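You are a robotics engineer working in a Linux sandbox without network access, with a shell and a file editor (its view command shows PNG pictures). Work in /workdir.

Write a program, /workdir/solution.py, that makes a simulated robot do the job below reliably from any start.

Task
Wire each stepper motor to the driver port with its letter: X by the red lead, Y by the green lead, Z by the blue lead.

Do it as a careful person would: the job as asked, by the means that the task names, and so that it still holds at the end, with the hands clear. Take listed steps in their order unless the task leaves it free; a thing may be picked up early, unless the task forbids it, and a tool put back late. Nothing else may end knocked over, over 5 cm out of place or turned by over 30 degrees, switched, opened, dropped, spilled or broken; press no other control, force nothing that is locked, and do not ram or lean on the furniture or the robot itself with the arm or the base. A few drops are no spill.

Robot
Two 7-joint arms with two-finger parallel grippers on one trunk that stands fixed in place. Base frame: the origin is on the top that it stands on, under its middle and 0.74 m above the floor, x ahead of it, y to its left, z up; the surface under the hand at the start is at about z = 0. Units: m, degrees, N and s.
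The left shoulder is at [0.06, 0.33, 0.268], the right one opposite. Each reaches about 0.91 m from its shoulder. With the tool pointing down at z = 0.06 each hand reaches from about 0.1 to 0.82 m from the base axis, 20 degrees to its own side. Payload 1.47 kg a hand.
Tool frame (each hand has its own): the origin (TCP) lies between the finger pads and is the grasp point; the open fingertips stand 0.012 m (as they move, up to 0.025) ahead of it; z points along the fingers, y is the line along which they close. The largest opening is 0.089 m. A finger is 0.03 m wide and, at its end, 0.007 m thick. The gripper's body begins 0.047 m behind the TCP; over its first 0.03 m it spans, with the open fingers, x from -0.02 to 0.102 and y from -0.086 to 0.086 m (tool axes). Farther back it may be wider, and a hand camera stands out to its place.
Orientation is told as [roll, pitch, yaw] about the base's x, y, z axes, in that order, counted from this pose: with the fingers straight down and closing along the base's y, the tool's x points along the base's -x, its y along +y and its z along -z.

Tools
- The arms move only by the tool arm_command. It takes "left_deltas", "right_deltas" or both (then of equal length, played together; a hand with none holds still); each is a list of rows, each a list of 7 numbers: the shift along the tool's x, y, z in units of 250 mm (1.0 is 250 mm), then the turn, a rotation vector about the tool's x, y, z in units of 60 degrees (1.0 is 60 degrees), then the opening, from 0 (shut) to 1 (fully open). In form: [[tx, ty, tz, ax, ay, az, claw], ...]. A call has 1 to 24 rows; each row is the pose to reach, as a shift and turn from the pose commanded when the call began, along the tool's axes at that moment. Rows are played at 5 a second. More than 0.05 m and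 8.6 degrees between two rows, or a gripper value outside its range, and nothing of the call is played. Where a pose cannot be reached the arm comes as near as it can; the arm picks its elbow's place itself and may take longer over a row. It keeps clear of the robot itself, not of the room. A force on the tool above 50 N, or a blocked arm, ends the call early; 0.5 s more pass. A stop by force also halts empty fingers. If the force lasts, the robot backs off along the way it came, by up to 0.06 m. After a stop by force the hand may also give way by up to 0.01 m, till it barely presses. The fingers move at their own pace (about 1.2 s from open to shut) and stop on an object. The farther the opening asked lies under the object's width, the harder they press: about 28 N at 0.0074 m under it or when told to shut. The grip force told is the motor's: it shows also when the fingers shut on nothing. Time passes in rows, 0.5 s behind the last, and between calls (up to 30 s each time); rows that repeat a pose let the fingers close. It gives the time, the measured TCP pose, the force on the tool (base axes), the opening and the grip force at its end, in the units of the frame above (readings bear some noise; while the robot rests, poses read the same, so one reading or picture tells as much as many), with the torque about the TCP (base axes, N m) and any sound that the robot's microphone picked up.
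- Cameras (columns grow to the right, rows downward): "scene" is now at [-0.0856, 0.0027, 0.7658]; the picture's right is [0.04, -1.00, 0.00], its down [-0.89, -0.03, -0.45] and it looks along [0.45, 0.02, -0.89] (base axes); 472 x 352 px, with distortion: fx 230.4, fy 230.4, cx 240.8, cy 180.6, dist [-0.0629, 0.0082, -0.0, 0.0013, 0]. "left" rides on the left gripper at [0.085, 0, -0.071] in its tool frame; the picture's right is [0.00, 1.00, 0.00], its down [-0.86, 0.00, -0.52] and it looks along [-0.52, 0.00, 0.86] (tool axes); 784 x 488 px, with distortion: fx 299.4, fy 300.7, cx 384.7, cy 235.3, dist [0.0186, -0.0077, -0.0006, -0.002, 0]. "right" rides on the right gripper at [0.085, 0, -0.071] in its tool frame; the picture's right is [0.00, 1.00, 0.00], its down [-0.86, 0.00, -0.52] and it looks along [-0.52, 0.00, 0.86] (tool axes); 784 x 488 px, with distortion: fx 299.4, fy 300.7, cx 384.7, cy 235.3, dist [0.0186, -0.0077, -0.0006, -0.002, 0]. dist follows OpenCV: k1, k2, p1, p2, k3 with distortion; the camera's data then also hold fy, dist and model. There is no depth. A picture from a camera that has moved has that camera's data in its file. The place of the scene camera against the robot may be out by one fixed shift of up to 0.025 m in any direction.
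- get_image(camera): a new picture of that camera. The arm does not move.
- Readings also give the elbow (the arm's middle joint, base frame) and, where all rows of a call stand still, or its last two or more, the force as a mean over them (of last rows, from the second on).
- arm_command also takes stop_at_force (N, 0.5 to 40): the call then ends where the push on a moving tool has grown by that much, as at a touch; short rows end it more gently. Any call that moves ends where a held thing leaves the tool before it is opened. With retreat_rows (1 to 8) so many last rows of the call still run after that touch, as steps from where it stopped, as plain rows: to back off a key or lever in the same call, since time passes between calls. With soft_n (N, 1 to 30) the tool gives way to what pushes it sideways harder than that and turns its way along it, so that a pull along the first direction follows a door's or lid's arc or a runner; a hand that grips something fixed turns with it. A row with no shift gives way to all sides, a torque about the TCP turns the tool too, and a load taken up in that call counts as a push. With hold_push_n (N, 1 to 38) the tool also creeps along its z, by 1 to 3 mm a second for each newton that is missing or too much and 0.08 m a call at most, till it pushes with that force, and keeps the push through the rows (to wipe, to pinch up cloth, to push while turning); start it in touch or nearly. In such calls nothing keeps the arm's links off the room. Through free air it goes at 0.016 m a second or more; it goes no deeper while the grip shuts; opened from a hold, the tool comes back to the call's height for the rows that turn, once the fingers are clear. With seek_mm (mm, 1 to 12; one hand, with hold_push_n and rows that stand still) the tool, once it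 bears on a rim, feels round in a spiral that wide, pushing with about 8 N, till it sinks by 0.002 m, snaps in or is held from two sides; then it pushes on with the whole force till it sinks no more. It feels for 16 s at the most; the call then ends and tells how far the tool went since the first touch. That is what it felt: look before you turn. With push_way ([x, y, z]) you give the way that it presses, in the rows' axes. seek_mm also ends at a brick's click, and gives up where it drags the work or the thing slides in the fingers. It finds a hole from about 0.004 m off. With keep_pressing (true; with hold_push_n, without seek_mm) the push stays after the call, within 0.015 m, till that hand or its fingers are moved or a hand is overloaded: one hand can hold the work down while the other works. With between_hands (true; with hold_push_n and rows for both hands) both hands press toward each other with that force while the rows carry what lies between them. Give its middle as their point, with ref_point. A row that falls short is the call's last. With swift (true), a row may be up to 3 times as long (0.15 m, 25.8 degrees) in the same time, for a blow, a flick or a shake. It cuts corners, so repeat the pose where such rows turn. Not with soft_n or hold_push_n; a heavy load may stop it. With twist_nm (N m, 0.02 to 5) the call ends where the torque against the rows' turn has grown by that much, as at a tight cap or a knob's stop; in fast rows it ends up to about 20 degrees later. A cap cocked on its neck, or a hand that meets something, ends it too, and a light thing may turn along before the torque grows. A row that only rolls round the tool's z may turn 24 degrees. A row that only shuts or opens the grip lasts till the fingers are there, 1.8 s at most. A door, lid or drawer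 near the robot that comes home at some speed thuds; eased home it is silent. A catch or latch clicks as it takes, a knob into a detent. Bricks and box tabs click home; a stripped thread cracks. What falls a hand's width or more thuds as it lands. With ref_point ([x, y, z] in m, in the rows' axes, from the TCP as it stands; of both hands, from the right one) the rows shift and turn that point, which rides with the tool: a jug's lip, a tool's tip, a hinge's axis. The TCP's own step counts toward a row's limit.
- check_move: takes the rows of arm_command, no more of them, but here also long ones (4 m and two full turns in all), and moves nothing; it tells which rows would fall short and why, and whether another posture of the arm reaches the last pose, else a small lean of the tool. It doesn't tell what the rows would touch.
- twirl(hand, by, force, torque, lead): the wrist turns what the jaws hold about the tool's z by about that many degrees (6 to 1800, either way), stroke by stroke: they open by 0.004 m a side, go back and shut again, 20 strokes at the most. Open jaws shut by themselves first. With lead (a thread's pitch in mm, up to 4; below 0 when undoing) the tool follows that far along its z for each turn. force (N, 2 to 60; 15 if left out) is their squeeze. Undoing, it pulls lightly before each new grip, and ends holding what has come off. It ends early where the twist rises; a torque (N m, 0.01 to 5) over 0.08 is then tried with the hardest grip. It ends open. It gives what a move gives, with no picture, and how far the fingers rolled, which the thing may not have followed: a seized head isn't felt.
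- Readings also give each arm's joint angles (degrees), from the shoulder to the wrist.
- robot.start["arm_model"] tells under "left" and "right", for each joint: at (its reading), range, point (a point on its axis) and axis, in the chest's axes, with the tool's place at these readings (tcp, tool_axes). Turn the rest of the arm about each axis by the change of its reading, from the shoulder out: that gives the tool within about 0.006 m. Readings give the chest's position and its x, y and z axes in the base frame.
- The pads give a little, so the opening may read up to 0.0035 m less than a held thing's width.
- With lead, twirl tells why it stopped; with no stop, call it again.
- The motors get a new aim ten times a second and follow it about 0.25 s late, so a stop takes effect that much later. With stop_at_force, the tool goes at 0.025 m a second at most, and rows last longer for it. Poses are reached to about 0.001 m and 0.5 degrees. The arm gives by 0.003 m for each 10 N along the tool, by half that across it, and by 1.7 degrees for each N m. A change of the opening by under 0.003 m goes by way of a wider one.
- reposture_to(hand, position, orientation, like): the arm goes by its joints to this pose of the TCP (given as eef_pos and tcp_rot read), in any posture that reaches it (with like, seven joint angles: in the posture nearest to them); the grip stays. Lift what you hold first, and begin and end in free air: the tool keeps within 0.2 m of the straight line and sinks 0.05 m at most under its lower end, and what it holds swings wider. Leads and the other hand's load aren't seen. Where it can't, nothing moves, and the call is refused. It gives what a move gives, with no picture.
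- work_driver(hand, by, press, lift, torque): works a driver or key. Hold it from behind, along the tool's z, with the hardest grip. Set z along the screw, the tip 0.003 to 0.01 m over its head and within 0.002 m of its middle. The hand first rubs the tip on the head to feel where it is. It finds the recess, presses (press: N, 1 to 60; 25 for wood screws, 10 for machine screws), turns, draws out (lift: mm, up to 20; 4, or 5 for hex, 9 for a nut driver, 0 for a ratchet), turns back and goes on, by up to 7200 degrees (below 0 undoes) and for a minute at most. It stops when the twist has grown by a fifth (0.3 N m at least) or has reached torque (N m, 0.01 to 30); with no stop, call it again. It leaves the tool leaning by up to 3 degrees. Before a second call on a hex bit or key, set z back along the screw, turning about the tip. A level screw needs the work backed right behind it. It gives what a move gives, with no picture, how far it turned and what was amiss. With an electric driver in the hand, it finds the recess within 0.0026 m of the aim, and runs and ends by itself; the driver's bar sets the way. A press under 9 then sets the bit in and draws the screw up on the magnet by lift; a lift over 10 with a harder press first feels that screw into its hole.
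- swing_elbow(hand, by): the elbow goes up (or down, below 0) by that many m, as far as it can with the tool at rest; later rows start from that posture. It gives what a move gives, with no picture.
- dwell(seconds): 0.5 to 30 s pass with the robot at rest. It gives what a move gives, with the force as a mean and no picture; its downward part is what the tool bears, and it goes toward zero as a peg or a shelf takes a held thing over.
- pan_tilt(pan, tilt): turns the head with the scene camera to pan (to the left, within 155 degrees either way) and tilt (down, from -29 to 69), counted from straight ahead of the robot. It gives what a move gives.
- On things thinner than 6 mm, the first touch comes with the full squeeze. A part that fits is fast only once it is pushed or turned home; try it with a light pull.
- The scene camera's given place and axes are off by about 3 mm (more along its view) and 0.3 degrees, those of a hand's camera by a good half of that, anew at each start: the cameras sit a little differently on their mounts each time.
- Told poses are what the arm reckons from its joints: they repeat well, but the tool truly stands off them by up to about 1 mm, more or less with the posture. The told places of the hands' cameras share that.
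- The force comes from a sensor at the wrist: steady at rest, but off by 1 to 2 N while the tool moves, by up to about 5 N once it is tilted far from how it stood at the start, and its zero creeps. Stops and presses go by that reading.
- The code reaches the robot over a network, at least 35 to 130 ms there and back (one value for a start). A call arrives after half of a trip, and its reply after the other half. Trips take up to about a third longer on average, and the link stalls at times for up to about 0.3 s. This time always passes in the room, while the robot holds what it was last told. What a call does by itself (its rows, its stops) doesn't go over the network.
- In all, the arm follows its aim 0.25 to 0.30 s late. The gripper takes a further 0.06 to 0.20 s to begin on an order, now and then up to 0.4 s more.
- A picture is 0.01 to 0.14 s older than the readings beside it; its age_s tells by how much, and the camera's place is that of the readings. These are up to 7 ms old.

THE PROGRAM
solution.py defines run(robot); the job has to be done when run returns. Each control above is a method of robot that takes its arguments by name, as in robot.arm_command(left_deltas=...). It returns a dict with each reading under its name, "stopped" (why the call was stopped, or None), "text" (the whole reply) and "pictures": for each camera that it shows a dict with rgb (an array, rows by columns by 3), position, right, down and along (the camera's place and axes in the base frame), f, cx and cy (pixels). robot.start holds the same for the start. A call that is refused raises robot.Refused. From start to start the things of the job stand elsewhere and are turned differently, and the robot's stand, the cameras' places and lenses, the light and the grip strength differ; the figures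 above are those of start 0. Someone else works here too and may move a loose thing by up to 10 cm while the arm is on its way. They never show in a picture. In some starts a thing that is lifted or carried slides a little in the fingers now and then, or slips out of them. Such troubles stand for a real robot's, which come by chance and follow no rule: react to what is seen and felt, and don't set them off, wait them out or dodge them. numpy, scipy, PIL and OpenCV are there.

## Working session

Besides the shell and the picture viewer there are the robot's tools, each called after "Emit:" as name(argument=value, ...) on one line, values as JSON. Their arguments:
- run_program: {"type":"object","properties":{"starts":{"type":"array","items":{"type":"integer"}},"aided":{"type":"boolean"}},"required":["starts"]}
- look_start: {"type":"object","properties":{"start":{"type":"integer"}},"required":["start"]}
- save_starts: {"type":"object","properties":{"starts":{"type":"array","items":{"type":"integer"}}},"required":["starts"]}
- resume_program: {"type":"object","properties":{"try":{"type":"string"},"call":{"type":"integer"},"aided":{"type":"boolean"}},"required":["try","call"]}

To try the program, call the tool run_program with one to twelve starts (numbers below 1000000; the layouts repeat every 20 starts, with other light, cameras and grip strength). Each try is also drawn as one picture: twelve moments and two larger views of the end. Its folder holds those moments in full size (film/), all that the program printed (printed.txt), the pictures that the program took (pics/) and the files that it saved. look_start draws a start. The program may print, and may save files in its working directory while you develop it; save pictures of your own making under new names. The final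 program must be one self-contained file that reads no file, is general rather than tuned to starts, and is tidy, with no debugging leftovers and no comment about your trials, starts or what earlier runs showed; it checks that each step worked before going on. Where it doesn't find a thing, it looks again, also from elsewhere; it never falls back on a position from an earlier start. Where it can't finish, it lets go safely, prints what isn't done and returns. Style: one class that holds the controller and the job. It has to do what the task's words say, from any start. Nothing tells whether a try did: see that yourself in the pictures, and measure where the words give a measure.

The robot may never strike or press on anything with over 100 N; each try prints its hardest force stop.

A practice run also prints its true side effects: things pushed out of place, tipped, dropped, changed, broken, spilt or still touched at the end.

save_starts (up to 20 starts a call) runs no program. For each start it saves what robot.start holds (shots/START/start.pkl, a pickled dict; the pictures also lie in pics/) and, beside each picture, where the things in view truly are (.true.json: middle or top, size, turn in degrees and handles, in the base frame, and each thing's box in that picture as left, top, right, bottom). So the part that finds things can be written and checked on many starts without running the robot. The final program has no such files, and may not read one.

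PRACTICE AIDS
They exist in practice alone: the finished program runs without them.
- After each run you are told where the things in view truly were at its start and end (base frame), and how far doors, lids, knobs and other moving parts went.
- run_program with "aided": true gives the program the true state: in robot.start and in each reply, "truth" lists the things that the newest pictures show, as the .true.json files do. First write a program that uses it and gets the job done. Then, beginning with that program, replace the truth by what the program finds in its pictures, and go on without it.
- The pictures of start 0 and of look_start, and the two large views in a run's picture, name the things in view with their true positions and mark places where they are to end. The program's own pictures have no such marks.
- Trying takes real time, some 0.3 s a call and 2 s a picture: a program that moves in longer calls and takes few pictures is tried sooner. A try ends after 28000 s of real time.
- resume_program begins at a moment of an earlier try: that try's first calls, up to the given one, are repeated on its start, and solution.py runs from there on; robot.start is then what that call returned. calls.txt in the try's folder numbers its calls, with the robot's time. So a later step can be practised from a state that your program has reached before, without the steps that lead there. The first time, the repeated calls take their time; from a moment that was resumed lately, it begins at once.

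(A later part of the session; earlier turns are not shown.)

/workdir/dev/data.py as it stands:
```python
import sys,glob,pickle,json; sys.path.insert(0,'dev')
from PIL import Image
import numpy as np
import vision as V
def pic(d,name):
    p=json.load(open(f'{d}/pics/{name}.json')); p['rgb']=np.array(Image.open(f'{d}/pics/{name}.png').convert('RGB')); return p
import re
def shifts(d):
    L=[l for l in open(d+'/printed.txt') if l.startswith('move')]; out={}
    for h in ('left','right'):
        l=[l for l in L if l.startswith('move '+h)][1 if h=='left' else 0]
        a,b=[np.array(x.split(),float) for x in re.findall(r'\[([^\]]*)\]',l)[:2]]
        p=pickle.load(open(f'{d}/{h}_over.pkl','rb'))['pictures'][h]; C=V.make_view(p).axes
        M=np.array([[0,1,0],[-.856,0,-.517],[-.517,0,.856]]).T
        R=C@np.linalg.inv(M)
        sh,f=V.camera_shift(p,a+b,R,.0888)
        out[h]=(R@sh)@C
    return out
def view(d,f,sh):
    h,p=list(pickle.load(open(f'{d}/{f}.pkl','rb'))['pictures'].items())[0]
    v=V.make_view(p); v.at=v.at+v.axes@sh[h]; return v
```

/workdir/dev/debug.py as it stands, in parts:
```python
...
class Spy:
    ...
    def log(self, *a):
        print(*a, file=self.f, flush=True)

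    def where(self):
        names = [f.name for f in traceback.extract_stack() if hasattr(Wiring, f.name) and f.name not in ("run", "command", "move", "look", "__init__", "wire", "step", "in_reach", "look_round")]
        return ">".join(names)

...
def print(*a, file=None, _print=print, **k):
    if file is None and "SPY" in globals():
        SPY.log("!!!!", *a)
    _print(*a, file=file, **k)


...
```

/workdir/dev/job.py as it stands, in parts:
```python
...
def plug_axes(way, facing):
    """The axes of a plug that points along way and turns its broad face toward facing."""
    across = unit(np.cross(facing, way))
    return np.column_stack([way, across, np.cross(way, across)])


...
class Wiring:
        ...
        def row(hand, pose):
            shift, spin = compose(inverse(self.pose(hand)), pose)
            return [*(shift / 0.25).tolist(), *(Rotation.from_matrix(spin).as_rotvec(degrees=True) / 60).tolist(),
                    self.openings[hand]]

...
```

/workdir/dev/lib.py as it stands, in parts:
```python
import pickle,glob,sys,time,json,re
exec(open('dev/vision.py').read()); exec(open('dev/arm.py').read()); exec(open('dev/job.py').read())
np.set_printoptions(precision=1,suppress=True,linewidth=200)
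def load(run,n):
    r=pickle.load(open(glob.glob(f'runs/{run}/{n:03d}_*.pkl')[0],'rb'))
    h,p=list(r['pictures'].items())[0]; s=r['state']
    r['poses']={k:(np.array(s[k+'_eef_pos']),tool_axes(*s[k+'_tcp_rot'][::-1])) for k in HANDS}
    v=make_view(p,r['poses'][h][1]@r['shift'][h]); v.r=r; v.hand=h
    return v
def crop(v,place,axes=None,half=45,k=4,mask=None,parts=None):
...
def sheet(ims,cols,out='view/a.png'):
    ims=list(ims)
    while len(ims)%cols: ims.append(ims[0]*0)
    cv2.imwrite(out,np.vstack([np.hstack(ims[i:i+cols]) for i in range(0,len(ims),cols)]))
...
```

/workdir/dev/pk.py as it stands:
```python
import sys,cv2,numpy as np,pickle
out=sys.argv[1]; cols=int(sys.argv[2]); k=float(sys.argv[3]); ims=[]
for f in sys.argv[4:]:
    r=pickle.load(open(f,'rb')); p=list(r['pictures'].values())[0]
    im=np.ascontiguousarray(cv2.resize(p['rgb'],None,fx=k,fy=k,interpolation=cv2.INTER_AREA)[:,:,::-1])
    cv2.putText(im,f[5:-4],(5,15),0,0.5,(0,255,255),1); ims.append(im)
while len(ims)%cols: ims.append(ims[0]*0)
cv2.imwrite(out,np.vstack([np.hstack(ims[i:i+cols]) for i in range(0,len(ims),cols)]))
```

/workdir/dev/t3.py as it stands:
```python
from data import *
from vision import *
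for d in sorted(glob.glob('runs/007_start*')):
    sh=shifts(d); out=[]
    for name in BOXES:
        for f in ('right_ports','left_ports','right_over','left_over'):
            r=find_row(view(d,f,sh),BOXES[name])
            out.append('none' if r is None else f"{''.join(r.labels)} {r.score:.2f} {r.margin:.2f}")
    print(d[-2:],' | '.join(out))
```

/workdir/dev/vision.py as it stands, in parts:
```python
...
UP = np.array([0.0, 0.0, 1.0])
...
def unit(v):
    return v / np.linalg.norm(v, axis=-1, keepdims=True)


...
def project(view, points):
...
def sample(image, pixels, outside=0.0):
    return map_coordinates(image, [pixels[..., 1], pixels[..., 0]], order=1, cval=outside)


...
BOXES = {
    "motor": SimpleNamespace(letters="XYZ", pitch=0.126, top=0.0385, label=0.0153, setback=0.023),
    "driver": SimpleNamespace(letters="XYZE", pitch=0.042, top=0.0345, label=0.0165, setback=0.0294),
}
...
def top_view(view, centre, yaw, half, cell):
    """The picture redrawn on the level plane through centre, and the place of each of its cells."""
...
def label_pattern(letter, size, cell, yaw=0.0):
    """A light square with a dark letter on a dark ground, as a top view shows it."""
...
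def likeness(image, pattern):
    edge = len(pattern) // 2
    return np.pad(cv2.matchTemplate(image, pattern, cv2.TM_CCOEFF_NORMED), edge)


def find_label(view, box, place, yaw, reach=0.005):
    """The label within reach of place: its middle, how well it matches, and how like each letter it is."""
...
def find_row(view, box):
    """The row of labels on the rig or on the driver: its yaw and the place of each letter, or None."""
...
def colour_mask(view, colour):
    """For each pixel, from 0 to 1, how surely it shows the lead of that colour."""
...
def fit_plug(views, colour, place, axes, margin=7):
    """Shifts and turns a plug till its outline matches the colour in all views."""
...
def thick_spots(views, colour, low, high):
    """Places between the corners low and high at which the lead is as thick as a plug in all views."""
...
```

Emit:
run_program(starts=[3,0], aided=true)

```text
start 3: the program ran to its end; ended at 308 s after 333 calls; force stops 0; side effects: mt red a is still touched; mt red b is still touched; mt red is still touched; picture: runs/014_start3/film.png
truly, at the start (base frame, m): red motor lead middle [0.256, -0.129, 0.003]; red plug middle [0.383, -0.1, 0.007], turned -108.0 degrees; red plug middle [0.367, -0.149, 0.007], turned -108.0 degrees; green motor lead middle [0.396, 0.091, 0.003]; green plug middle [0.456, -0.021, 0.007], turned -164.0 degrees; green plug middle [0.406, -0.036, 0.007], turned -164.0 degrees; blue motor lead middle [0.333, 0.349, 0.003]; blue plug middle [0.455, 0.313, 0.007], turned -118.0 degrees; blue plug middle [0.43, 0.267, 0.007], turned -118.0 degrees; stepper driver unit middle [0.297, 0.081, 0.017], turned 93.0 degrees; motor test rig middle [0.194, 0.076, 0.036], turned 87.0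 degrees; dry box hood middle [0.235, -0.41, 0.1], turned 165.0 degrees
truly, at the end (base frame, m): red motor lead middle [0.281, 0.147, 0.151]; red plug middle [0.365, 0.063, 0.128], turned -130.0 degrees; red plug middle [0.194, 0.225, 0.1], turned -93.0 degrees; green motor lead middle [0.185, 0.061, 0.108]; green plug middle [0.292, 0.059, 0.041], turned -87.0 degrees; green plug middle [0.183, -0.021, 0.045], turned -93.0 degrees; blue motor lead middle [0.212, 0.04, 0.097]; blue plug middle [0.289, 0.102, 0.04], turned -87.0 degrees; blue plug middle [0.188, 0.104, 0.046], turned -91.0 degrees; stepper driver unit middle [0.297, 0.081, 0.017], turned 93.0 degrees; motor test rig middle [0.194, 0.076, 0.036], turned 87.0 degrees
Setback: a pose is out of reach.
Setback: a move was stopped.
Setback: the motor's X label is not where it was.

start 0: the program ran to its end; ended at 81 s after 91 calls; force stops 0; side effects: mt green b is still touched; picture: runs/014_start0/film.png
truly, at the start (base frame, m): red motor lead middle [0.287, -0.311, 0.003]; red plug middle [0.383, -0.228, 0.007], turned -61.0 degrees; red plug middle [0.408, -0.273, 0.007], turned -61.0 degrees; green motor lead middle [0.274, 0.045, 0.036]; green plug middle [0.343, -0.047, 0.007], turned -176.0 degrees; green plug middle [0.29, -0.055, 0.008], turned -173.0 degrees; blue motor lead middle [0.255, 0.358, 0.003]; blue plug middle [0.382, 0.359, 0.007], turned -101.0 degrees; blue plug middle [0.372, 0.308, 0.007], turned -101.0 degrees; stepper driver unit middle [0.287, 0.078, 0.017], turned 91.0 degrees; motor test rig middle [0.198, 0.069, 0.036], turned 89.0 degrees; dry box hood middle [0.235, -0.41, 0.1], turned 165.0 degrees; humidity gauge middle [0.42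, -0.415, 0.01], turned 90.0 degrees
truly, at the end (base frame, m): red motor lead middle [0.287, -0.311, 0.003]; red plug middle [0.383, -0.228, 0.007], turned -61.0 degrees; red plug middle [0.408, -0.273, 0.007], turned -61.0 degrees; green motor lead middle [0.351, -0.002, 0.331]; green plug middle [0.309, -0.039, 0.114], turned -152.0 degrees; green plug middle [0.399, 0.009, 0.462], turned -177.0 degrees; blue motor lead middle [0.255, 0.358, 0.003]; blue plug middle [0.382, 0.359, 0.007], turned -101.0 degrees; blue plug middle [0.372, 0.308, 0.007], turned -101.0 degrees; stepper driver unit middle [0.287, 0.078, 0.017], turned 91.0 degrees; motor test rig middle [0.198, 0.069, 0.036], turned 89.0 degrees
Setback: the green plug is not where it was expected.
Setback: the green plug is not where it was expected.
Setback: the green plug is not where it was expected.
```

```bash
cd /workdir; cat > dev/lg.sh <<'E'
# compact log view: run [pattern]
sed -E 's/ +/ /g; s/\[ /[/g; s/ \]/]/g; s/the force on the tool changed.*( t[0-9.]+)$/FORCE\1/; s/it sank and bears.*(HEARD.*)$/sank \1/; s/.stop_at_force./saf/; s/.hold_push_n./push/' /workdir/runs/$1/log.txt | grep -E "${2:-.}" | cut -c1-${3:-210}
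E
sh dev/lg.sh 014_start3 'true|find_|insert |close_on|!!|CHECK|stopped|cpu' | head -130
```

```text
 find_row YZX [209.5 102.3 38.5] yaw -2.8 s0.97
 find_row YZX [211.2 99.8 38.5] yaw -2.6 s0.95
 find_row XYZE [318.9 81. 34.5] yaw 2.7 s0.95
 find_row XYZE [320.6 80.3 34.5] yaw 3.0 s0.95
 find_plugs [435. 265. 4.] a[90.2 -42.1 -9.8] w[43.1 86.4 26.] m0.029 | [459.8 311.3 3.4] a[90.6 -41. -10.] w[41.7 90.7 6.1] m0.033
 find_plugs [436. 264.5 4.8] a[88.3 -47. 0.5] w[47. 88.3 1.7] m0.020
26 pick>close_on>set_fingers l [415.5 275.1 28.5] [0 -10 -28] F[0.3 0.3 -0.2] g15.2 j[-87 50 83 152 -80 44 -147] t22.8
 true [([0.357, 0.075, 0.17], 117.0, 7)]
 true [([0.357, 0.075, 0.17], 117.0, 7)]
 find_plugs [354.6 75.8 164.9] a[-5.4 9. -99.4] w[-43.9 89.3 10.5] m0.047
51 catch CHECK right hand would fall short: row 1, 2, 3 (row 1: the arm is stretched; short by 0.013 m and 0.0 degrees; no clear posture reaches the last pose from here; it does with the tool turned by [13.0, -
!!!! Setback: a pose is out of reach.
 true [([0.362, 0.078, 0.164], 120.0, 7)]
 true [([0.362, 0.078, 0.164], 120.0, 7)]
 find_plugs [360.3 79. 159.2] a[-3.8 8.7 -99.5] w[-48.6 86.9 9.5] m0.047
 true [([0.393, 0.071, 0.17], 148.0, 8)]
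73 catch r [337.7 8.9 227.9] [-14 65 -134] F[-0.5 0.3 0.6] g31.8 j[-2 -42 54 161 134 40 -108] stopped in row 5 (right hand): the arm was blocked (upper arm on something outside); the c t72.0
!!!! Setback: a move was stopped.
 true [([0.362, 0.078, 0.164], 120.0, 7)]
 true [([0.362, 0.078, 0.164], 120.0, 7)]
 find_plugs [359.9 78.6 159.2] a[-4.1 8.2 -99.6] w[-48.4 87. 9.1] m0.050
 true [([0.394, 0.072, 0.171], 148.0, 8)]
 true [([0.394, 0.072, 0.171], 148.0, 8)]
 true [([0.394, 0.072, 0.171], 148.0, 8)]
 find_plugs [391.4 73.2 166.2] a[-14.5 6.6 -98.7] w[-84.9 50.5 15.8] m0.041
106 catch>close_on>set_fingers r [388.4 59.2 192.5] [-20 63 -139] F[-0.6 0.6 0.3] g14.8 j[-15 -11 62 144 140 31 -132] t100.5
112 insert l [207.9 103.5 115.7] [1 80 -2] F[1.1 -0.3 0.8] g14.8 j[-28 59 61 120 0 95 -129] t108.2
113 insert PIC 16 left
 held left true-believed(tool mm) [1. 0.3 -0.3] tilt 1 believed 0.3
 held right true-believed(tool mm) [0.8 -0.2 -0.1] tilt 2 believed 0.0
 find_label [1.4 -0.1 0.] s0.95 X0.54 Y0.58 Z0.74
115 insert l [210.5 101.5 84.5] [0 80 -3] F[1.5 -0.8 -0.2] g14.8 j[-25 62 58 118 -2 93 -130] t109.5
117 insert l [209.2 102.3 77.7] [-1 80 -3] F[1.2 -0.2 0.1] g14.8 j[-25 63 57 118 -3 92 -130] t110.6
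118 insert PIC 17 left
 held left true-believed(tool mm) [0.2 -0.2 0.2] tilt 1 believed 0.2
 held right true-believed(tool mm) [0.8 -0.2 -0.1] tilt 2 believed 0.0
120 insert l [210.2 102.5 73.8] [-1 80 -3] F[2.2 -0.3 0.9] g14.8 j[-25 63 57 118 -3 92 -131] {saf: 5} stopped in row 4 (left hand): FORCE t112.2
121 insert l [208.2 103. 64.9] [1 74 0] F[1.8 0.9 2.] g14.8 j[-28 60 58 122 -5 86 -130] {push: 16, 'seek_mm': 4} stopped in row 6 (left hand): sank HEARD snap t126.1
125 insert PIC 18 left
 held right true-believed(tool mm) [0.8 -0.2 -0.1] tilt 2 believed 0.0
127 insert l [373.4 122.5 180.2] [0 65 25] F[1.1 -0.3 0.2] g25.9 j[-43 48 66 107 7 93 -124] t131.0
129 insert l [399.5 321.8 300.6] [0 35 45] F[0.6 -0.2 -0.5] g25.9 j[-108 21 106 111 5 99 -131] t133.1
133 insert r [302.6 101.1 117.7] [1 65 3] F[0.9 0.2 0.1] g14.8 j[16 61 42 72 11 101 -128] t137.4
134 insert PIC 19 right
 held right true-believed(tool mm) [1.2 -0.5 0.1] tilt 2 believed 0.3
 find_label [0.6 1. 0.] s0.90 X0.56 Y0.61 Z0.74 E0.47
136 insert r [302.8 102. 84.9] [-1 65 2] F[0.4 0.6 0.3] g14.8 j[17 64 41 71 10 99 -129] t138.7
138 insert r [303.9 102. 79.] [1 65 3] F[0.6 0.3 0.2] g14.8 j[17 65 41 71 9 99 -130] t139.8
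139 insert PIC 20 right
 held right true-believed(tool mm) [0.7 -0.4 -0.5] tilt 2 believed 0.3
141 insert r [303.5 102.5 65.9] [0 65 2] F[0.9 1.4 0.] g14.8 j[17 66 40 70 9 98 -130] {saf: 5} stopped in row 10 (right hand): FORCE t142.5
142 insert r [303.7 102.8 60.5] [0 65 3] F[-0.2 -3.4 16.7] g14.8 j[18 67 40 70 8 98 -131] {push: 16} HEARD snap t144.2
146 insert PIC 21 right
148 insert r [374.6 81.9 179.4] [0 65 -25] F[0.4 0.2 0.5] g25.9 j[-1 47 44 88 25 87 -122] t150.0
150 insert r [398.4 -119. 300.] [0 35 -45] F[-0.4 0.5 0.6] g25.9 j[-27 -5 39 112 32 92 -127] t152.1
 find_row None
 find_row YZX [211.3 99.8 38.5] yaw -2.7 s0.83
 find_row XYZE [318.9 81.4 34.5] yaw 2.7 s0.95
 find_row XYZE [320.3 80.2 34.5] yaw 2.9 s0.95
 find_plugs [408. -41.8 10.3] a[28.4 -95.8 4.1] w[95.8 28.5 1.5] m0.033 | [458. -27.5 9.7] a[29.7 -95.4 3.3] w[95.3 29.8 5.3] m0.034
 find_plugs [405.8 -40.4 7.2] a[28.2 -95.9 1.] w[95.9 28.2 -0.5] m0.020
178 pick>close_on>set_fingers r [400.6 -19.1 27.9] [0 -10 -74] F[-0.4 0.4 0.2] g15.2 j[5 27 41 123 -39 46 -32] t172.6
 true [([0.407, 0.084, 0.159], -13.0, 6)]
 true [([0.407, 0.084, 0.159], -13.0, 6)]
 find_plugs [409.5 83.5 156.3] a[10.6 2. -99.4] w[96.7 -23.5 9.9] m0.034
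 true [([0.408, 0.074, 0.166], -12.0, 7)]
 true [([0.408, 0.074, 0.166], -12.0, 7)]
 true [([0.408, 0.074, 0.166], -12.0, 7)]
 find_plugs [409.7 72.8 163.5] a[13.8 1.1 -99.] w[97.8 -15.8 13.4] m0.035
216 catch>close_on>set_fingers l [408.7 85.7 191.1] [-17 62 66] F[0.7 -0.1 -0.1] g15.2 j[-88 21 100 144 60 49 -137] t205.0
222 insert r [203. -25.2 117.7] [-2 80 -5] F[0.8 0.6 0.1] g14.8 j[9 38 28 114 29 96 -149] t211.8
223 insert PIC 32 right
 held right true-believed(tool mm) [0. 0.3 -0.3] tilt 1 believed 0.4
 held left true-believed(tool mm) [-1.8 0.4 -0.5] tilt 2 believed 0.4
 find_label [-0.8 3.1 0.] s0.92 X0.50 Y0.62 Z0.42
225 insert r [203.8 -22.7 84.9] [1 80 -2] F[0.5 0.5 0.3] g14.8 j[10 43 27 113 28 93 -150] t213.1
227 insert r [202.7 -22.6 79.4] [0 80 -2] F[0.6 0.6 0.3] g14.8 j[10 44 27 113 27 93 -150] t214.2
228 insert PIC 33 right
 held right true-believed(tool mm) [0.3 0.5 0.3] tilt 0 believed 0.1
 held left true-believed(tool mm) [-1.5 -0.2 0.] tilt 2 believed 0.4
230 insert r [203. -21.9 74.4] [0 80 -2] F[0.8 0.5 0.1] g14.8 j[10 45 27 112 27 92 -150] {saf: 5} stopped in row 5 (right hand): FORCE t215.8
231 insert r [204.3 -22.1 62.5] [0 82 -3] F[0.9 0.1 1.3] g14.8 j[11 49 27 110 26 93 -150] {push: 16, 'seek_mm': 4} stopped in row 6 (right hand): sank HEARD snap t219.5
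235 insert PIC 34 right
 held left true-believed(tool mm) [-1.8 0.5 -0.6] tilt 2 believed 0.4
237 insert r [373.5 -44.8 180.3] [0 65 -25] F[0.8 0.8 -0.2] g25.9 j[-1 31 24 101 32 98 -139] t224.5
239 insert r [400.2 -245.9 299.8] [0 35 -45] F[0.3 0.1 0.8] g25.9 j[-16 -6 12 113 24 99 -140] t226.6
243 insert l [304.6 60.4 118.4] [0 65 2] F[1.2 -0.1 0.1] g14.8 j[-21 53 59 105 0 93 -129] t229.4
244 insert PIC 35 left
 held left true-believed(tool mm) [-1.8 0.2 0.1] tilt 2 believed 0.3
 find_label [1.1 0.3 0.] s0.91 X0.57 Y0.81 Z0.50 E0.37
246 insert l [304.6 60.2 86.2] [0 65 2] F[1.1 -0.7 0.5] g14.8 j[-19 56 57 105 -2 91 -131] t230.7
248 insert l [306. 59.5 79.4] [0 65 2] F[1.1 -0.2 0.6] g14.8 j[-18 57 56 104 -2 90 -131] t231.8
249 insert PIC 36 left
 held left true-believed(tool mm) [-1.8 0.1 0.3] tilt 2 believed 0.1
251 insert l [305.2 60.1 71.3] [0 65 3] F[0.4 -0.5 0.4] g14.8 j[-18 58 55 105 -3 90 -131] {saf: 5} stopped in row 6 (left hand): FORCE t233.8
252 insert l [305. 60.1 65.2] [0 65 3] F[0.5 2.8 9.8] g14.8 j[-17 59 55 104 -3 89 -131] {push: 16} HEARD snap t235.6
256 insert PIC 37 left
258 insert l [373.2 80.1 179.8] [0 65 26] F[1. 0. 0.] g25.9 j[-34 45 62 106 12 90 -124] t240.6
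260 insert l [401.8 279.7 299.2] [0 35 45] F[0.9 0.2 0.1] g25.9 j[-82 -14 67 111 29 106 -153] t242.6
 find_row YZX [210.1 102.4 38.5] yaw -3.0 s0.88
 find_row YZX [211.1 99.7 38.5] yaw -2.8 s0.94
 find_row XYZE [319. 81.2 34.5] yaw 2.7 s0.95
 find_row XYZE [320.2 80.2 34.5] yaw 2.9 s0.95
 find_plugs [388.3 -102.6 9.] a[93.9 -34.2 -3.2] w[-1.3 -12.8 99.2] m0.026 | [372.3 -151.7 9.3] a[94. -34.2 -1.5] w[34.1 93.9 -4.5] m0.031
 find_plugs [372.1 -151. 5.7] a[95. -31.2 0.6] w[31.2 95. -2.4] m0.014
288 pick>close_on>set_fingers l [350.3 -143.4 27.5] [0 -10 -18] F[0.5 -0.6 0.1] g14.8 j[18 40 45 112 -54 41 -101] t264.4
 true [([0.42, 0.046, 0.159], -127.0, 27)]
 true [([0.42, 0.046, 0.159], -127.0, 27)]
 find_plugs [415.6 44.9 153.4] a[-32. -35.7 -87.7] w[-48.9 -73.1 47.6] m0.010
 true [([0.416, 0.066, 0.169], -138.0, 27)]
 true [([0.416, 0.066, 0.169], -138.0, 27)]
 true [([0.416, 0.066, 0.169], -138.0, 27)]
 find_plugs [412.2 64.1 165.3] a[-35.6 -33. -87.4] w[-59.8 -63.8 48.5] m0.021
326 catch>close_on>set_fingers r [431.7 63.1 189.] [-55 53 -92] F[0.7 0.4 0.6] g14.8 j[7 47 25 78 40 96 -95] t301.1
332 insert l [215.1 224.3 117.5] [1 80 -2] F[1.5 -0.2 0.5] g14.8 j[-10 29 26 127 7 103 -163] t308.4
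333 insert PIC 48 left
 held left true-believed(tool mm) [-0. -0.4 0.] tilt 0 believed 0.3
 held right true-believed(tool mm) [-0.5 -0.5 -1.7] tilt 0 believed 0.1
 find_label [0.2 2. 0.] s0.93 X0.59 Y0.60 Z0.56
!!!! Setback: the motor's X label is not where it was.
cpu 14.661635489
```

View /workdir/runs/014_start3/film.png

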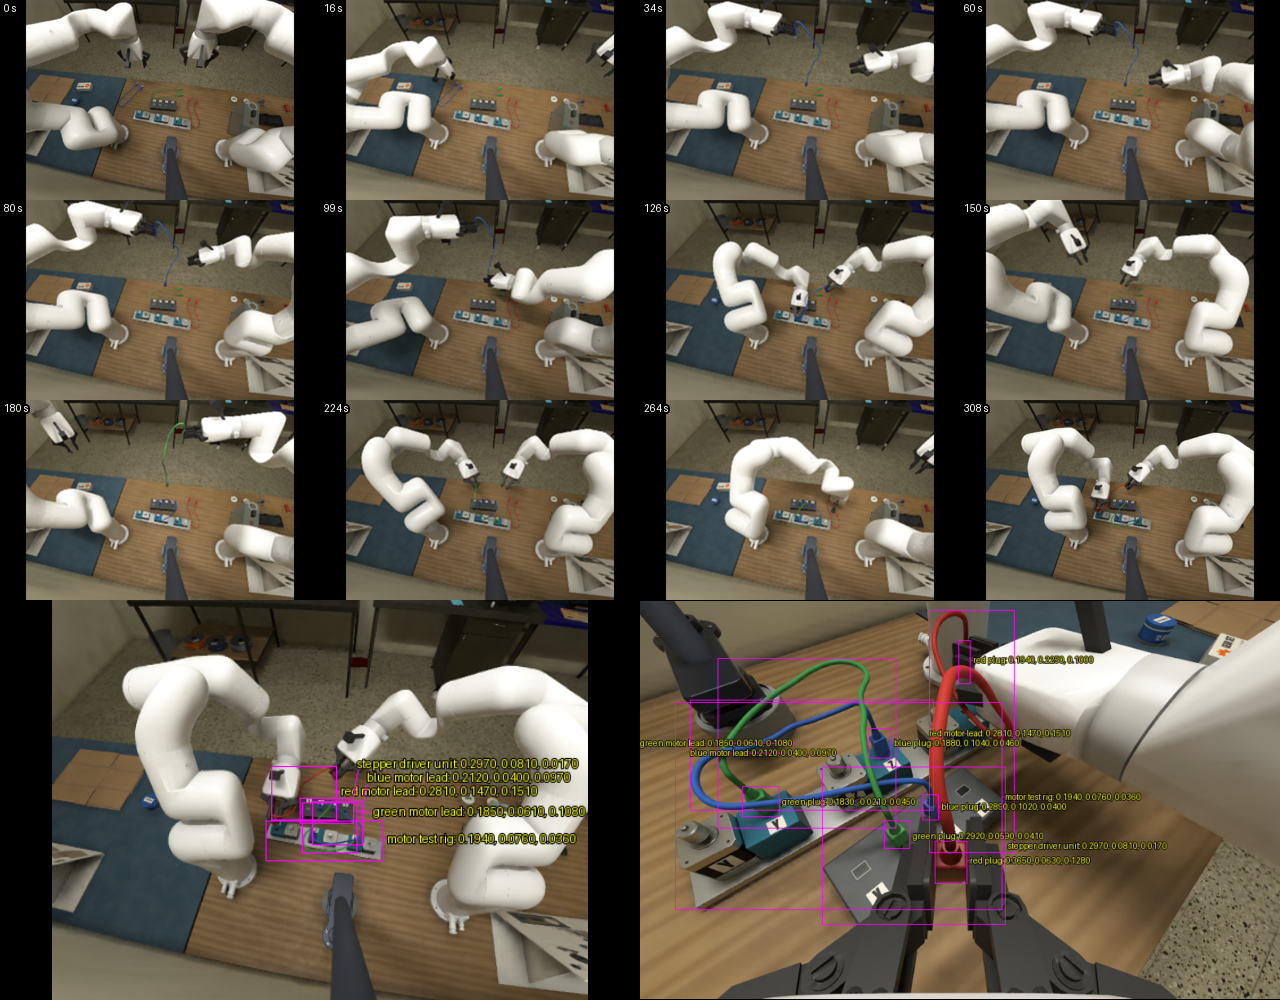

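```bash
cd /workdir; ls -l --time-style=full-iso runs/014_start3/calls.txt runs/014_start0/calls.txt runs/014_start0/001* runs/014_start3/001* runs/014_start3/048*; sh dev/lg.sh 014_start0 'true|find_|close_on|!!|CHECK|stopped|cpu' | head -24; python3 dev/pk.py view/b.png 2 0.8 runs/014_start0/00[1567]*.pkl
cat > dev/t13.py <<'E'
exec(open('dev/lib.py').read())
from types import SimpleNamespace as N
ims=[]
for n,kind,L in ((16,'motor','Z'),(32,'motor','Y'),(48,'motor','X'),(19,'driver','Z'),(35,'driver','Y'),(21,'driver','X'),(21,'driver','E'),(37,'driver','Y')):
    v=load('014_start3',n); row=N(**v.r['rows'][kind]); lab=find_label(v,BOXES[kind],row.labels[L],row.yaw,0.008)
    im,_=top_view(v,lab.place,row.yaw,(.0105,.0105),.0001); ims.append(np.uint8(im[:,:,::-1]))
    ims.append(np.uint8(np.dstack([cv2.resize(label_pattern(L,BOXES[kind].label,.0005),(211,211),interpolation=cv2.INTER_CUBIC).clip(0,255)]*3)))
sheet(ims[::2]+ims[1::2],8)
E
python3 dev/t13.py
```

```text
-rw-r--r-- 1 agent agent 1154031 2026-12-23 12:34:52.553725470 +0000 runs/014_start0/001_survey_r.pkl
-rw-r--r-- 1 agent agent    1897 1970-01-01 00:00:00.000000000 +0000 runs/014_start0/calls.txt
-rw-r--r-- 1 agent agent 1153901 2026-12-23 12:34:55.166975489 +0000 runs/014_start3/001_survey_r.pkl
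-rw-r--r-- 1 agent agent 1154940 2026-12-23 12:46:09.337005192 +0000 runs/014_start3/048_insert_l.pkl
-rw-r--r-- 1 agent agent    7478 1970-01-01 00:00:00.000000000 +0000 runs/014_start3/calls.txt
 find_row None
 find_row YZX [210.9 93.8 38.5] yaw -1.2 s0.89
 find_row None
 find_row XYZE [307.2 78.1 34.5] yaw 1.1 s0.90
 find_plugs [342. -50.6 10.6] a[5. -99.9 -0.1] w[99.9 5. -1.1] m0.027 | [289.9 -58.8 9.7] a[8.7 -99.4 -7.2] w[-14.9 -8.5 98.5] m0.032
 find_plugs 
!!!! Setback: the green plug is not where it was expected.
 find_row None
 find_row YZX [210.8 93.8 38.5] yaw -1.2 s0.90
 find_row XYZE [308.8 79.7 34.5] yaw 1.0 s0.90
 find_row XYZE [307.2 78. 34.5] yaw 1.0 s0.90
 find_plugs [342.2 -50.8 10.6] a[5.2 -99.9 -0.5] w[99.9 5.2 -0.7] m0.028 | [290. -58.7 9.6] a[8.2 -99.3 -8.7] w[-11.5 -9.6 98.9] m0.033
 find_plugs 
!!!! Setback: the green plug is not where it was expected.
 find_row YZX [212.1 97.6 38.5] yaw -1.1 s0.88
 find_row YZX [210.9 94.1 38.5] yaw -1.2 s0.89
 find_row XYEZ [308.5 79.9 34.5] yaw 1.1 s0.90
 find_row None
 find_plugs [342. -50.6 10.4] a[5.3 -99.9 1.1] w[99.8 5.2 -1.7] m0.029 | [289.7 -58.7 9.3] a[8.6 -99.4 -6.8] w[-12.1 -7.8 99.] m0.031
 find_plugs [292.3 -59.4 6.5] a[11.3 -99.4 0.5] w[-95.3 -11. -28.1] m0.017
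74 pick>close_on>set_fingers r [290.1 -36.9 27.4] [0 -10 -83] F[-0.2 -0.1 -0.3] g15.2 j[40 9 14 142 -15 36 -29] t64.3
 true [([0.309, -0.039, 0.114], -152.0, 22)]
 true [([0.309, -0.039, 0.114], -152.0, 22)]
 find_plugs 
```

View /workdir/view/b.png

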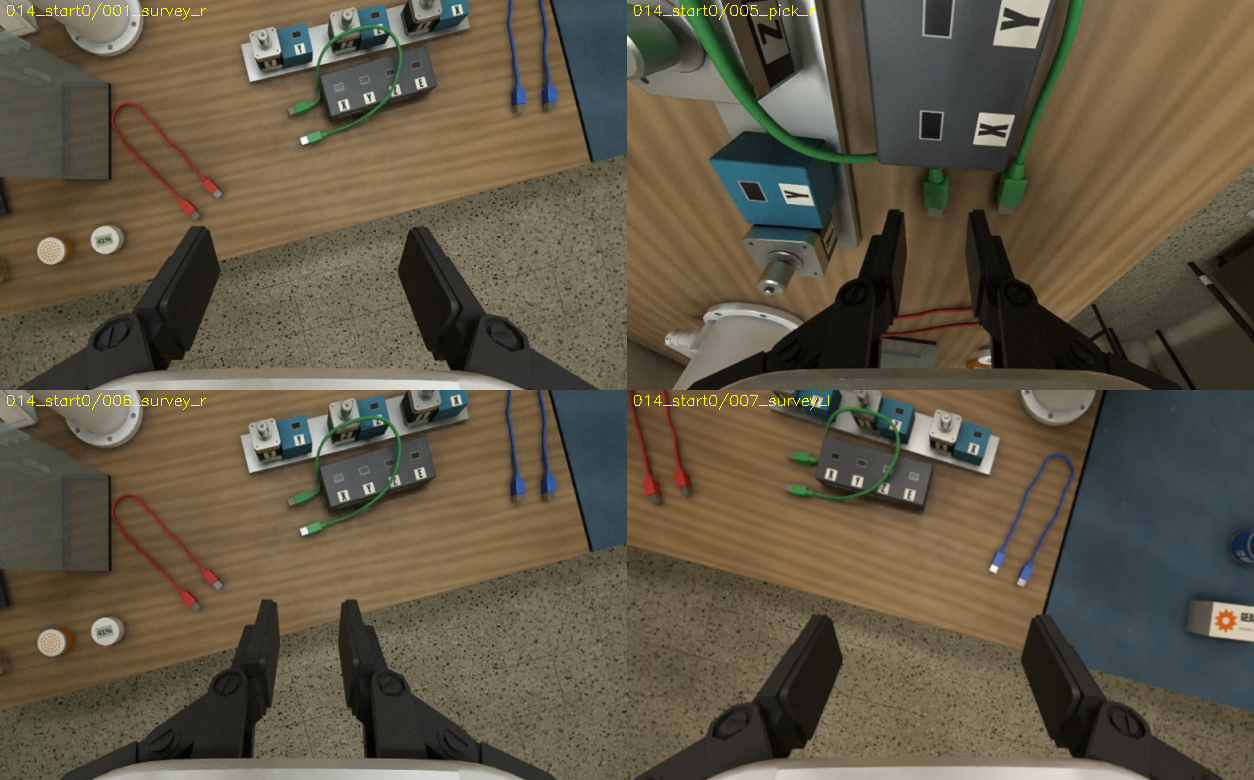

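View /workdir/view/a.png

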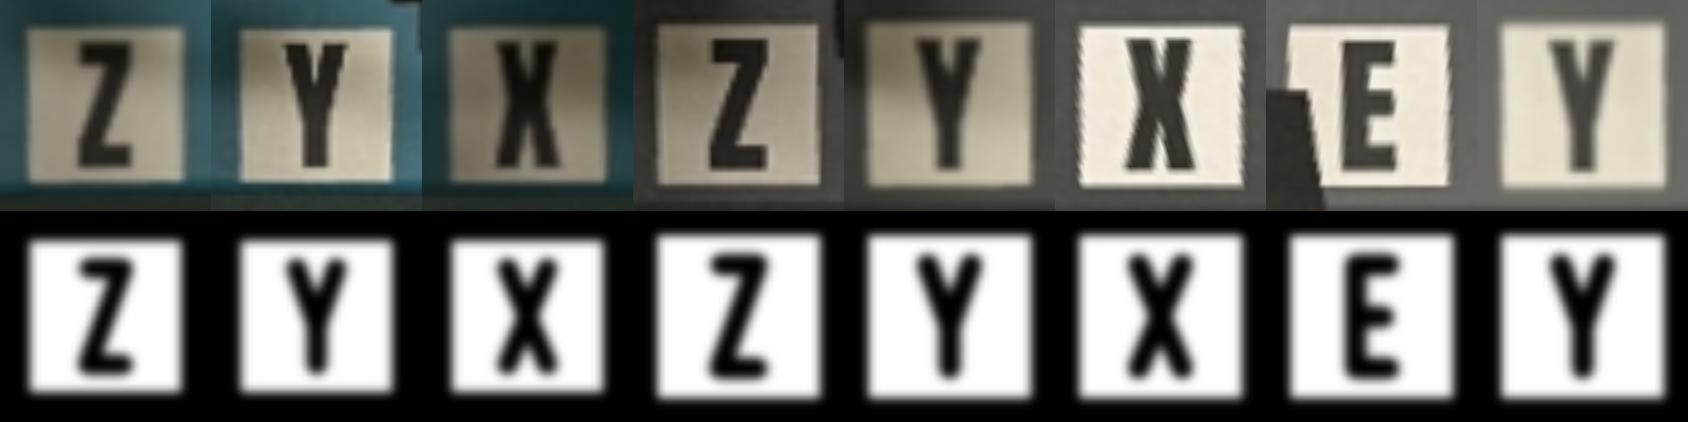

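```bash
cd /workdir; python3 dev/pk.py view/b.png 2 0.8 runs/014_start0/01[67]*.pkl runs/014_start3/0{17,20,22,32,33,36}*.pkl
```

```text
(no output)
```

View /workdir/view/b.png

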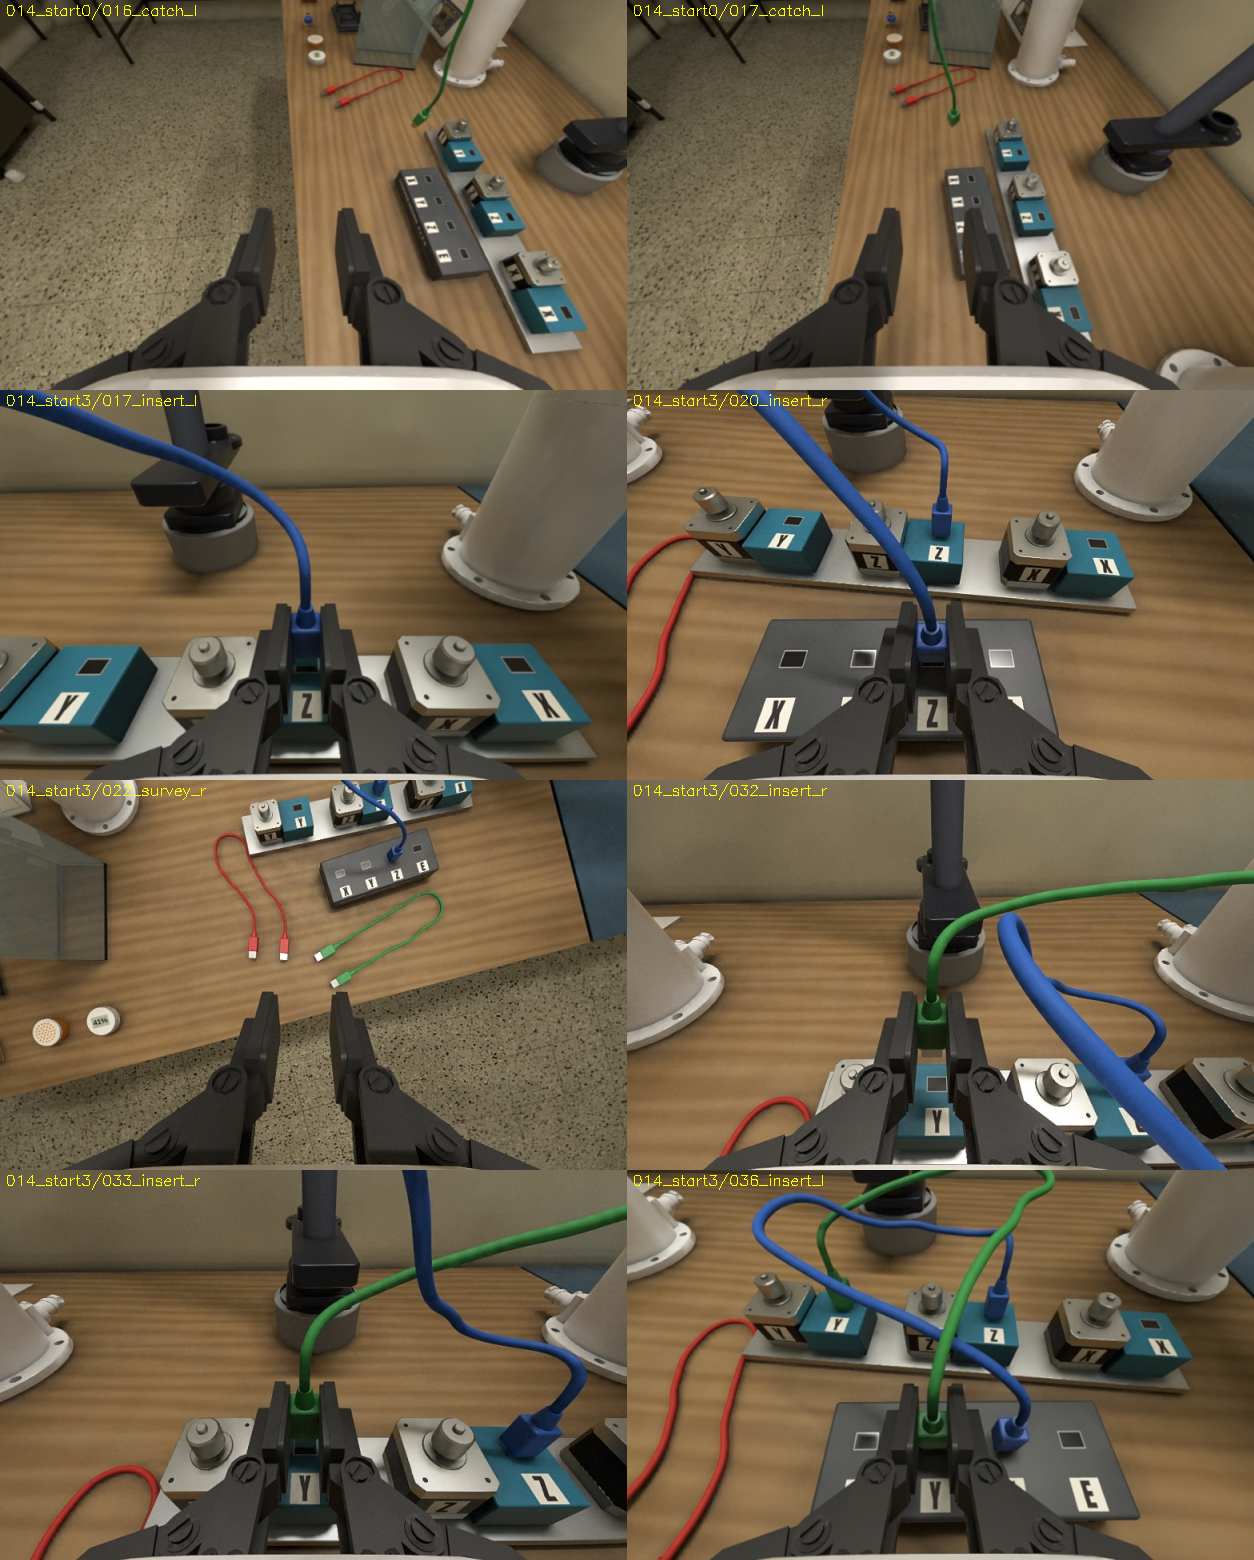

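```bash
cd /workdir; python3 - <<'E'
s=open('dev/vision.py').read()
s=s.replace('''    edge = len(pattern) // 2
    return np.pad(cv2.matchTemplate(image, pattern, cv2.TM_CCOEFF_NORMED), edge)''','''    return np.pad(cv2.matchTemplate(image, pattern, cv2.TM_CCOEFF_NORMED), [(size // 2,) * 2 for size in pattern.shape])''')
open('dev/vision.py','w').write(s)
E
cat > dev/t12.py <<'E'
exec(open('dev/lib.py').read())
from types import SimpleNamespace as N
V=[load('014_start0',n) for n in (16,17)]
c=np.array([.405,.07,.165]); r=np.array([.13,.13,.08])
print(thick_spots(V,'green',c-r,c+r))
t=np.array([.309,-.039,.114])
for v in V:
    d=cv2.distanceTransform(np.uint8(colour_mask(v,'green')>.5),cv2.DIST_L2,5); u=project(v,t).astype(int)
    print(d[u[1]-8:u[1]+8,u[0]-8:u[0]+8].max()*((t-v.at)@v.axes[:,2])/.3)
sheet([crop(v,t) for v in V]+[crop(v,t,mask='green') for v in V],4)
for n,kind,L in ((16,'motor','Z'),(32,'motor','Y'),(48,'motor','X'),(19,'driver','Z'),(35,'driver','Y'),(21,'driver','X'),(21,'driver','E'),(37,'driver','Y')):
    v=load('014_start3',n); row=N(**v.r['rows'][kind]); lab=find_label(v,BOXES[kind],row.labels[L],row.yaw,0.008); print(L,round(lab.score,2),{k:round(x,2) for k,x in lab.letters.items()})
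for n in (1,2,6,7,11,12):
    v=load('014_start0',n); print([(r:=find_row(v,b)) and ''.join(r.labels) for b in BOXES.values()])
E
python3 dev/t12.py; sed -i 's/ {r.margin:.2f}//' dev/t3.py; python3 dev/t3.py
```

```text
[array([ 0.3, -0. ,  0.1])]
6.689166211256641
8.32669690444138
Z 0.95 {'X': 0.65, 'Y': 0.66, 'Z': 0.93}
Y 0.92 {'X': 0.65, 'Y': 0.9, 'Z': 0.62}
X 0.93 {'X': 0.89, 'Y': 0.73, 'Z': 0.69}
Z 0.9 {'X': 0.65, 'Y': 0.67, 'Z': 0.92, 'E': 0.71}
Y 0.91 {'X': 0.62, 'Y': 0.92, 'Z': 0.6, 'E': 0.62}
X 0.93 {'X': 0.89, 'Y': 0.66, 'Z': 0.69, 'E': 0.69}
E 0.79 {'X': 0.58, 'Y': 0.56, 'Z': 0.71, 'E': 0.95}
Y 0.96 {'X': 0.72, 'Y': 0.96, 'Z': 0.69, 'E': 0.65}
['YZX', 'XYZE']
['YZX', 'XYZE']
['YZX', 'XYZE']
['YZX', 'XYZE']
['YZX', 'XYZE']
['YZX', 'XYZE']
20 YZX 0.89 | YZX 0.88 | YZX 0.89 | YZX 0.90 | XYZE 0.91 | XYZE 0.90 | XYZE 0.90 | XYZE 0.90
21 YZX 0.97 | YZX 0.97 | YZX 0.97 | YZX 0.97 | XYZE 0.96 | XYZE 0.97 | XYZE 0.95 | XYZE 0.96
22 YZX 0.96 | YZX 0.97 | YZX 0.97 | YZX 0.96 | XYZE 0.95 | XYZE 0.97 | XYZE 0.94 | XYZE 0.96
24 YZX 0.97 | YZX 0.97 | YZX 0.96 | YZX 0.96 | XYZE 0.97 | XYZE 0.97 | XYZE 0.96 | XYZE 0.96
25 YZX 0.97 | YZX 0.97 | YZX 0.96 | YZX 0.94 | XYZE 0.97 | XYZE 0.97 | XYZE 0.96 | XYZE 0.95
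26 YZX 0.97 | YZX 0.98 | YZX 0.97 | YZX 0.96 | XYZE 0.96 | XYZE 0.97 | XYZE 0.95 | XYZE 0.97
28 YZX 0.97 | YZX 0.97 | YZX 0.96 | YZX 0.96 | XYZE 0.96 | XYZE 0.97 | XYZE 0.96 | XYZE 0.96
29 YZX 0.97 | YZX 0.97 | YZX 0.96 | YZX 0.97 | XYZE 0.97 | XYZE 0.97 | XYZE 0.95 | XYZE 0.96
32 YZX 0.98 | YZX 0.97 | YZX 0.97 | YZX 0.97 | XYZE 0.96 | XYZE 0.95 | XYZE 0.95 | XYZE 0.96
34 YZX 0.96 | YZX 0.98 | YZX 0.97 | YZX 0.96 | XYZE 0.96 | XYZE 0.97 | XYZE 0.95 | XYZE 0.96
35 YZX 0.97 | YZX 0.97 | YZX 0.95 | YZX 0.97 | XYZE 0.97 | XYZE 0.97 | XYZE 0.94 | XYZE 0.97
39 YZX 0.97 | YZX 0.98 | YZX 0.96 | YZX 0.97 | XYZE 0.97 | XYZE 0.97 | XYZE 0.95 | XYZE 0.96
```

View /workdir/view/a.png

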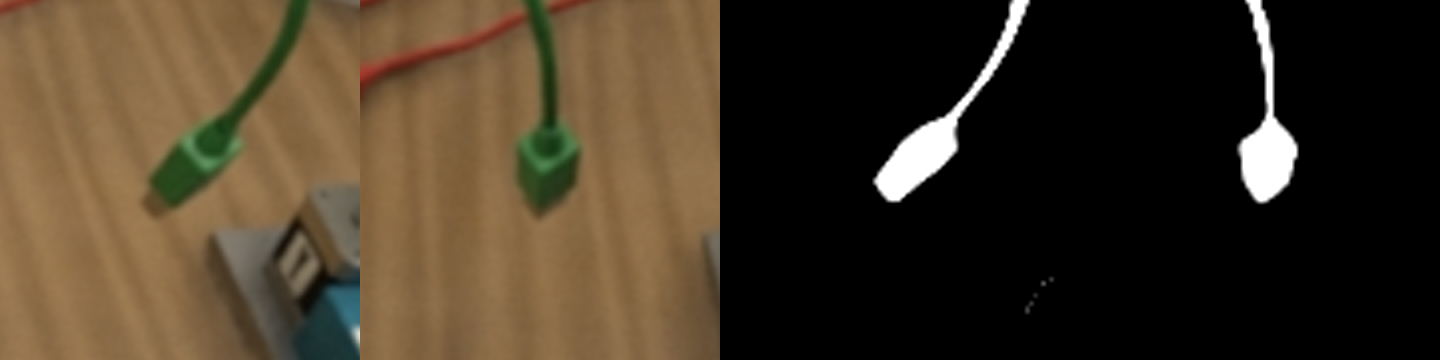

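```bash
cd /workdir; cat > dev/t12.py <<'E'
exec(open('dev/lib.py').read())
np.set_printoptions(precision=3)
V=[load('014_start0',n) for n in (16,17)]
c=np.array([.405,.07,.165]); r=np.array([.13,.13,.08])
spot=thick_spots(V,'green',c-r,c+r)[0]; print(spot)
ways = unit(np.random.default_rng(0).normal(size=(1500, 3)))
steps = np.array([-22, -18, -10, -7, 7, 10, 14, 18, 22, 26, 30]) / 1000
points = spot - ways[:, None] * steps[:, None]
seen = np.mean([sample(colour_mask(v, 'green'), project(v, points)) for v in V], axis=0)
score = seen @ np.where(steps < -0.015, -1.0, 1.0)
o=np.argsort(-score)[:12]; print(np.c_[score[o],ways[o]])
way = unit(ways[score > score.max() - 0.15].mean(axis=0)); print(way)
p=fit_plug(V,'green',spot+.0115*way,plug_axes(way,UP+[.01,0,0])); print(p)
E
python3 dev/t12.py
```

```text
[ 0.307 -0.039  0.122]
[[ 7.    -0.274 -0.66  -0.699]
 [ 7.     0.165  0.639  0.751]
 [ 7.    -0.26  -0.606 -0.751]
 [ 7.     0.195  0.639  0.744]
 [ 7.     0.23   0.651  0.723]
 [ 7.     0.28   0.686  0.672]
 [ 6.996 -0.286 -0.618 -0.732]
 [ 6.989  0.141  0.545  0.827]
 [ 6.951 -0.291 -0.61  -0.737]
 [ 6.917 -0.339 -0.613 -0.714]
 [ 6.884 -0.36  -0.766 -0.533]
 [ 6.859  0.282  0.529  0.801]]
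[-0.218  0.528  0.82 ]
namespace(place=array([ 0.3  , -0.035,  0.137]), axes=array([[-0.32 , -0.76 ,  0.566],
       [ 0.289, -0.647, -0.706],
       [ 0.902, -0.063,  0.427]]), misfit=np.float64(0.23670865106739528))
```

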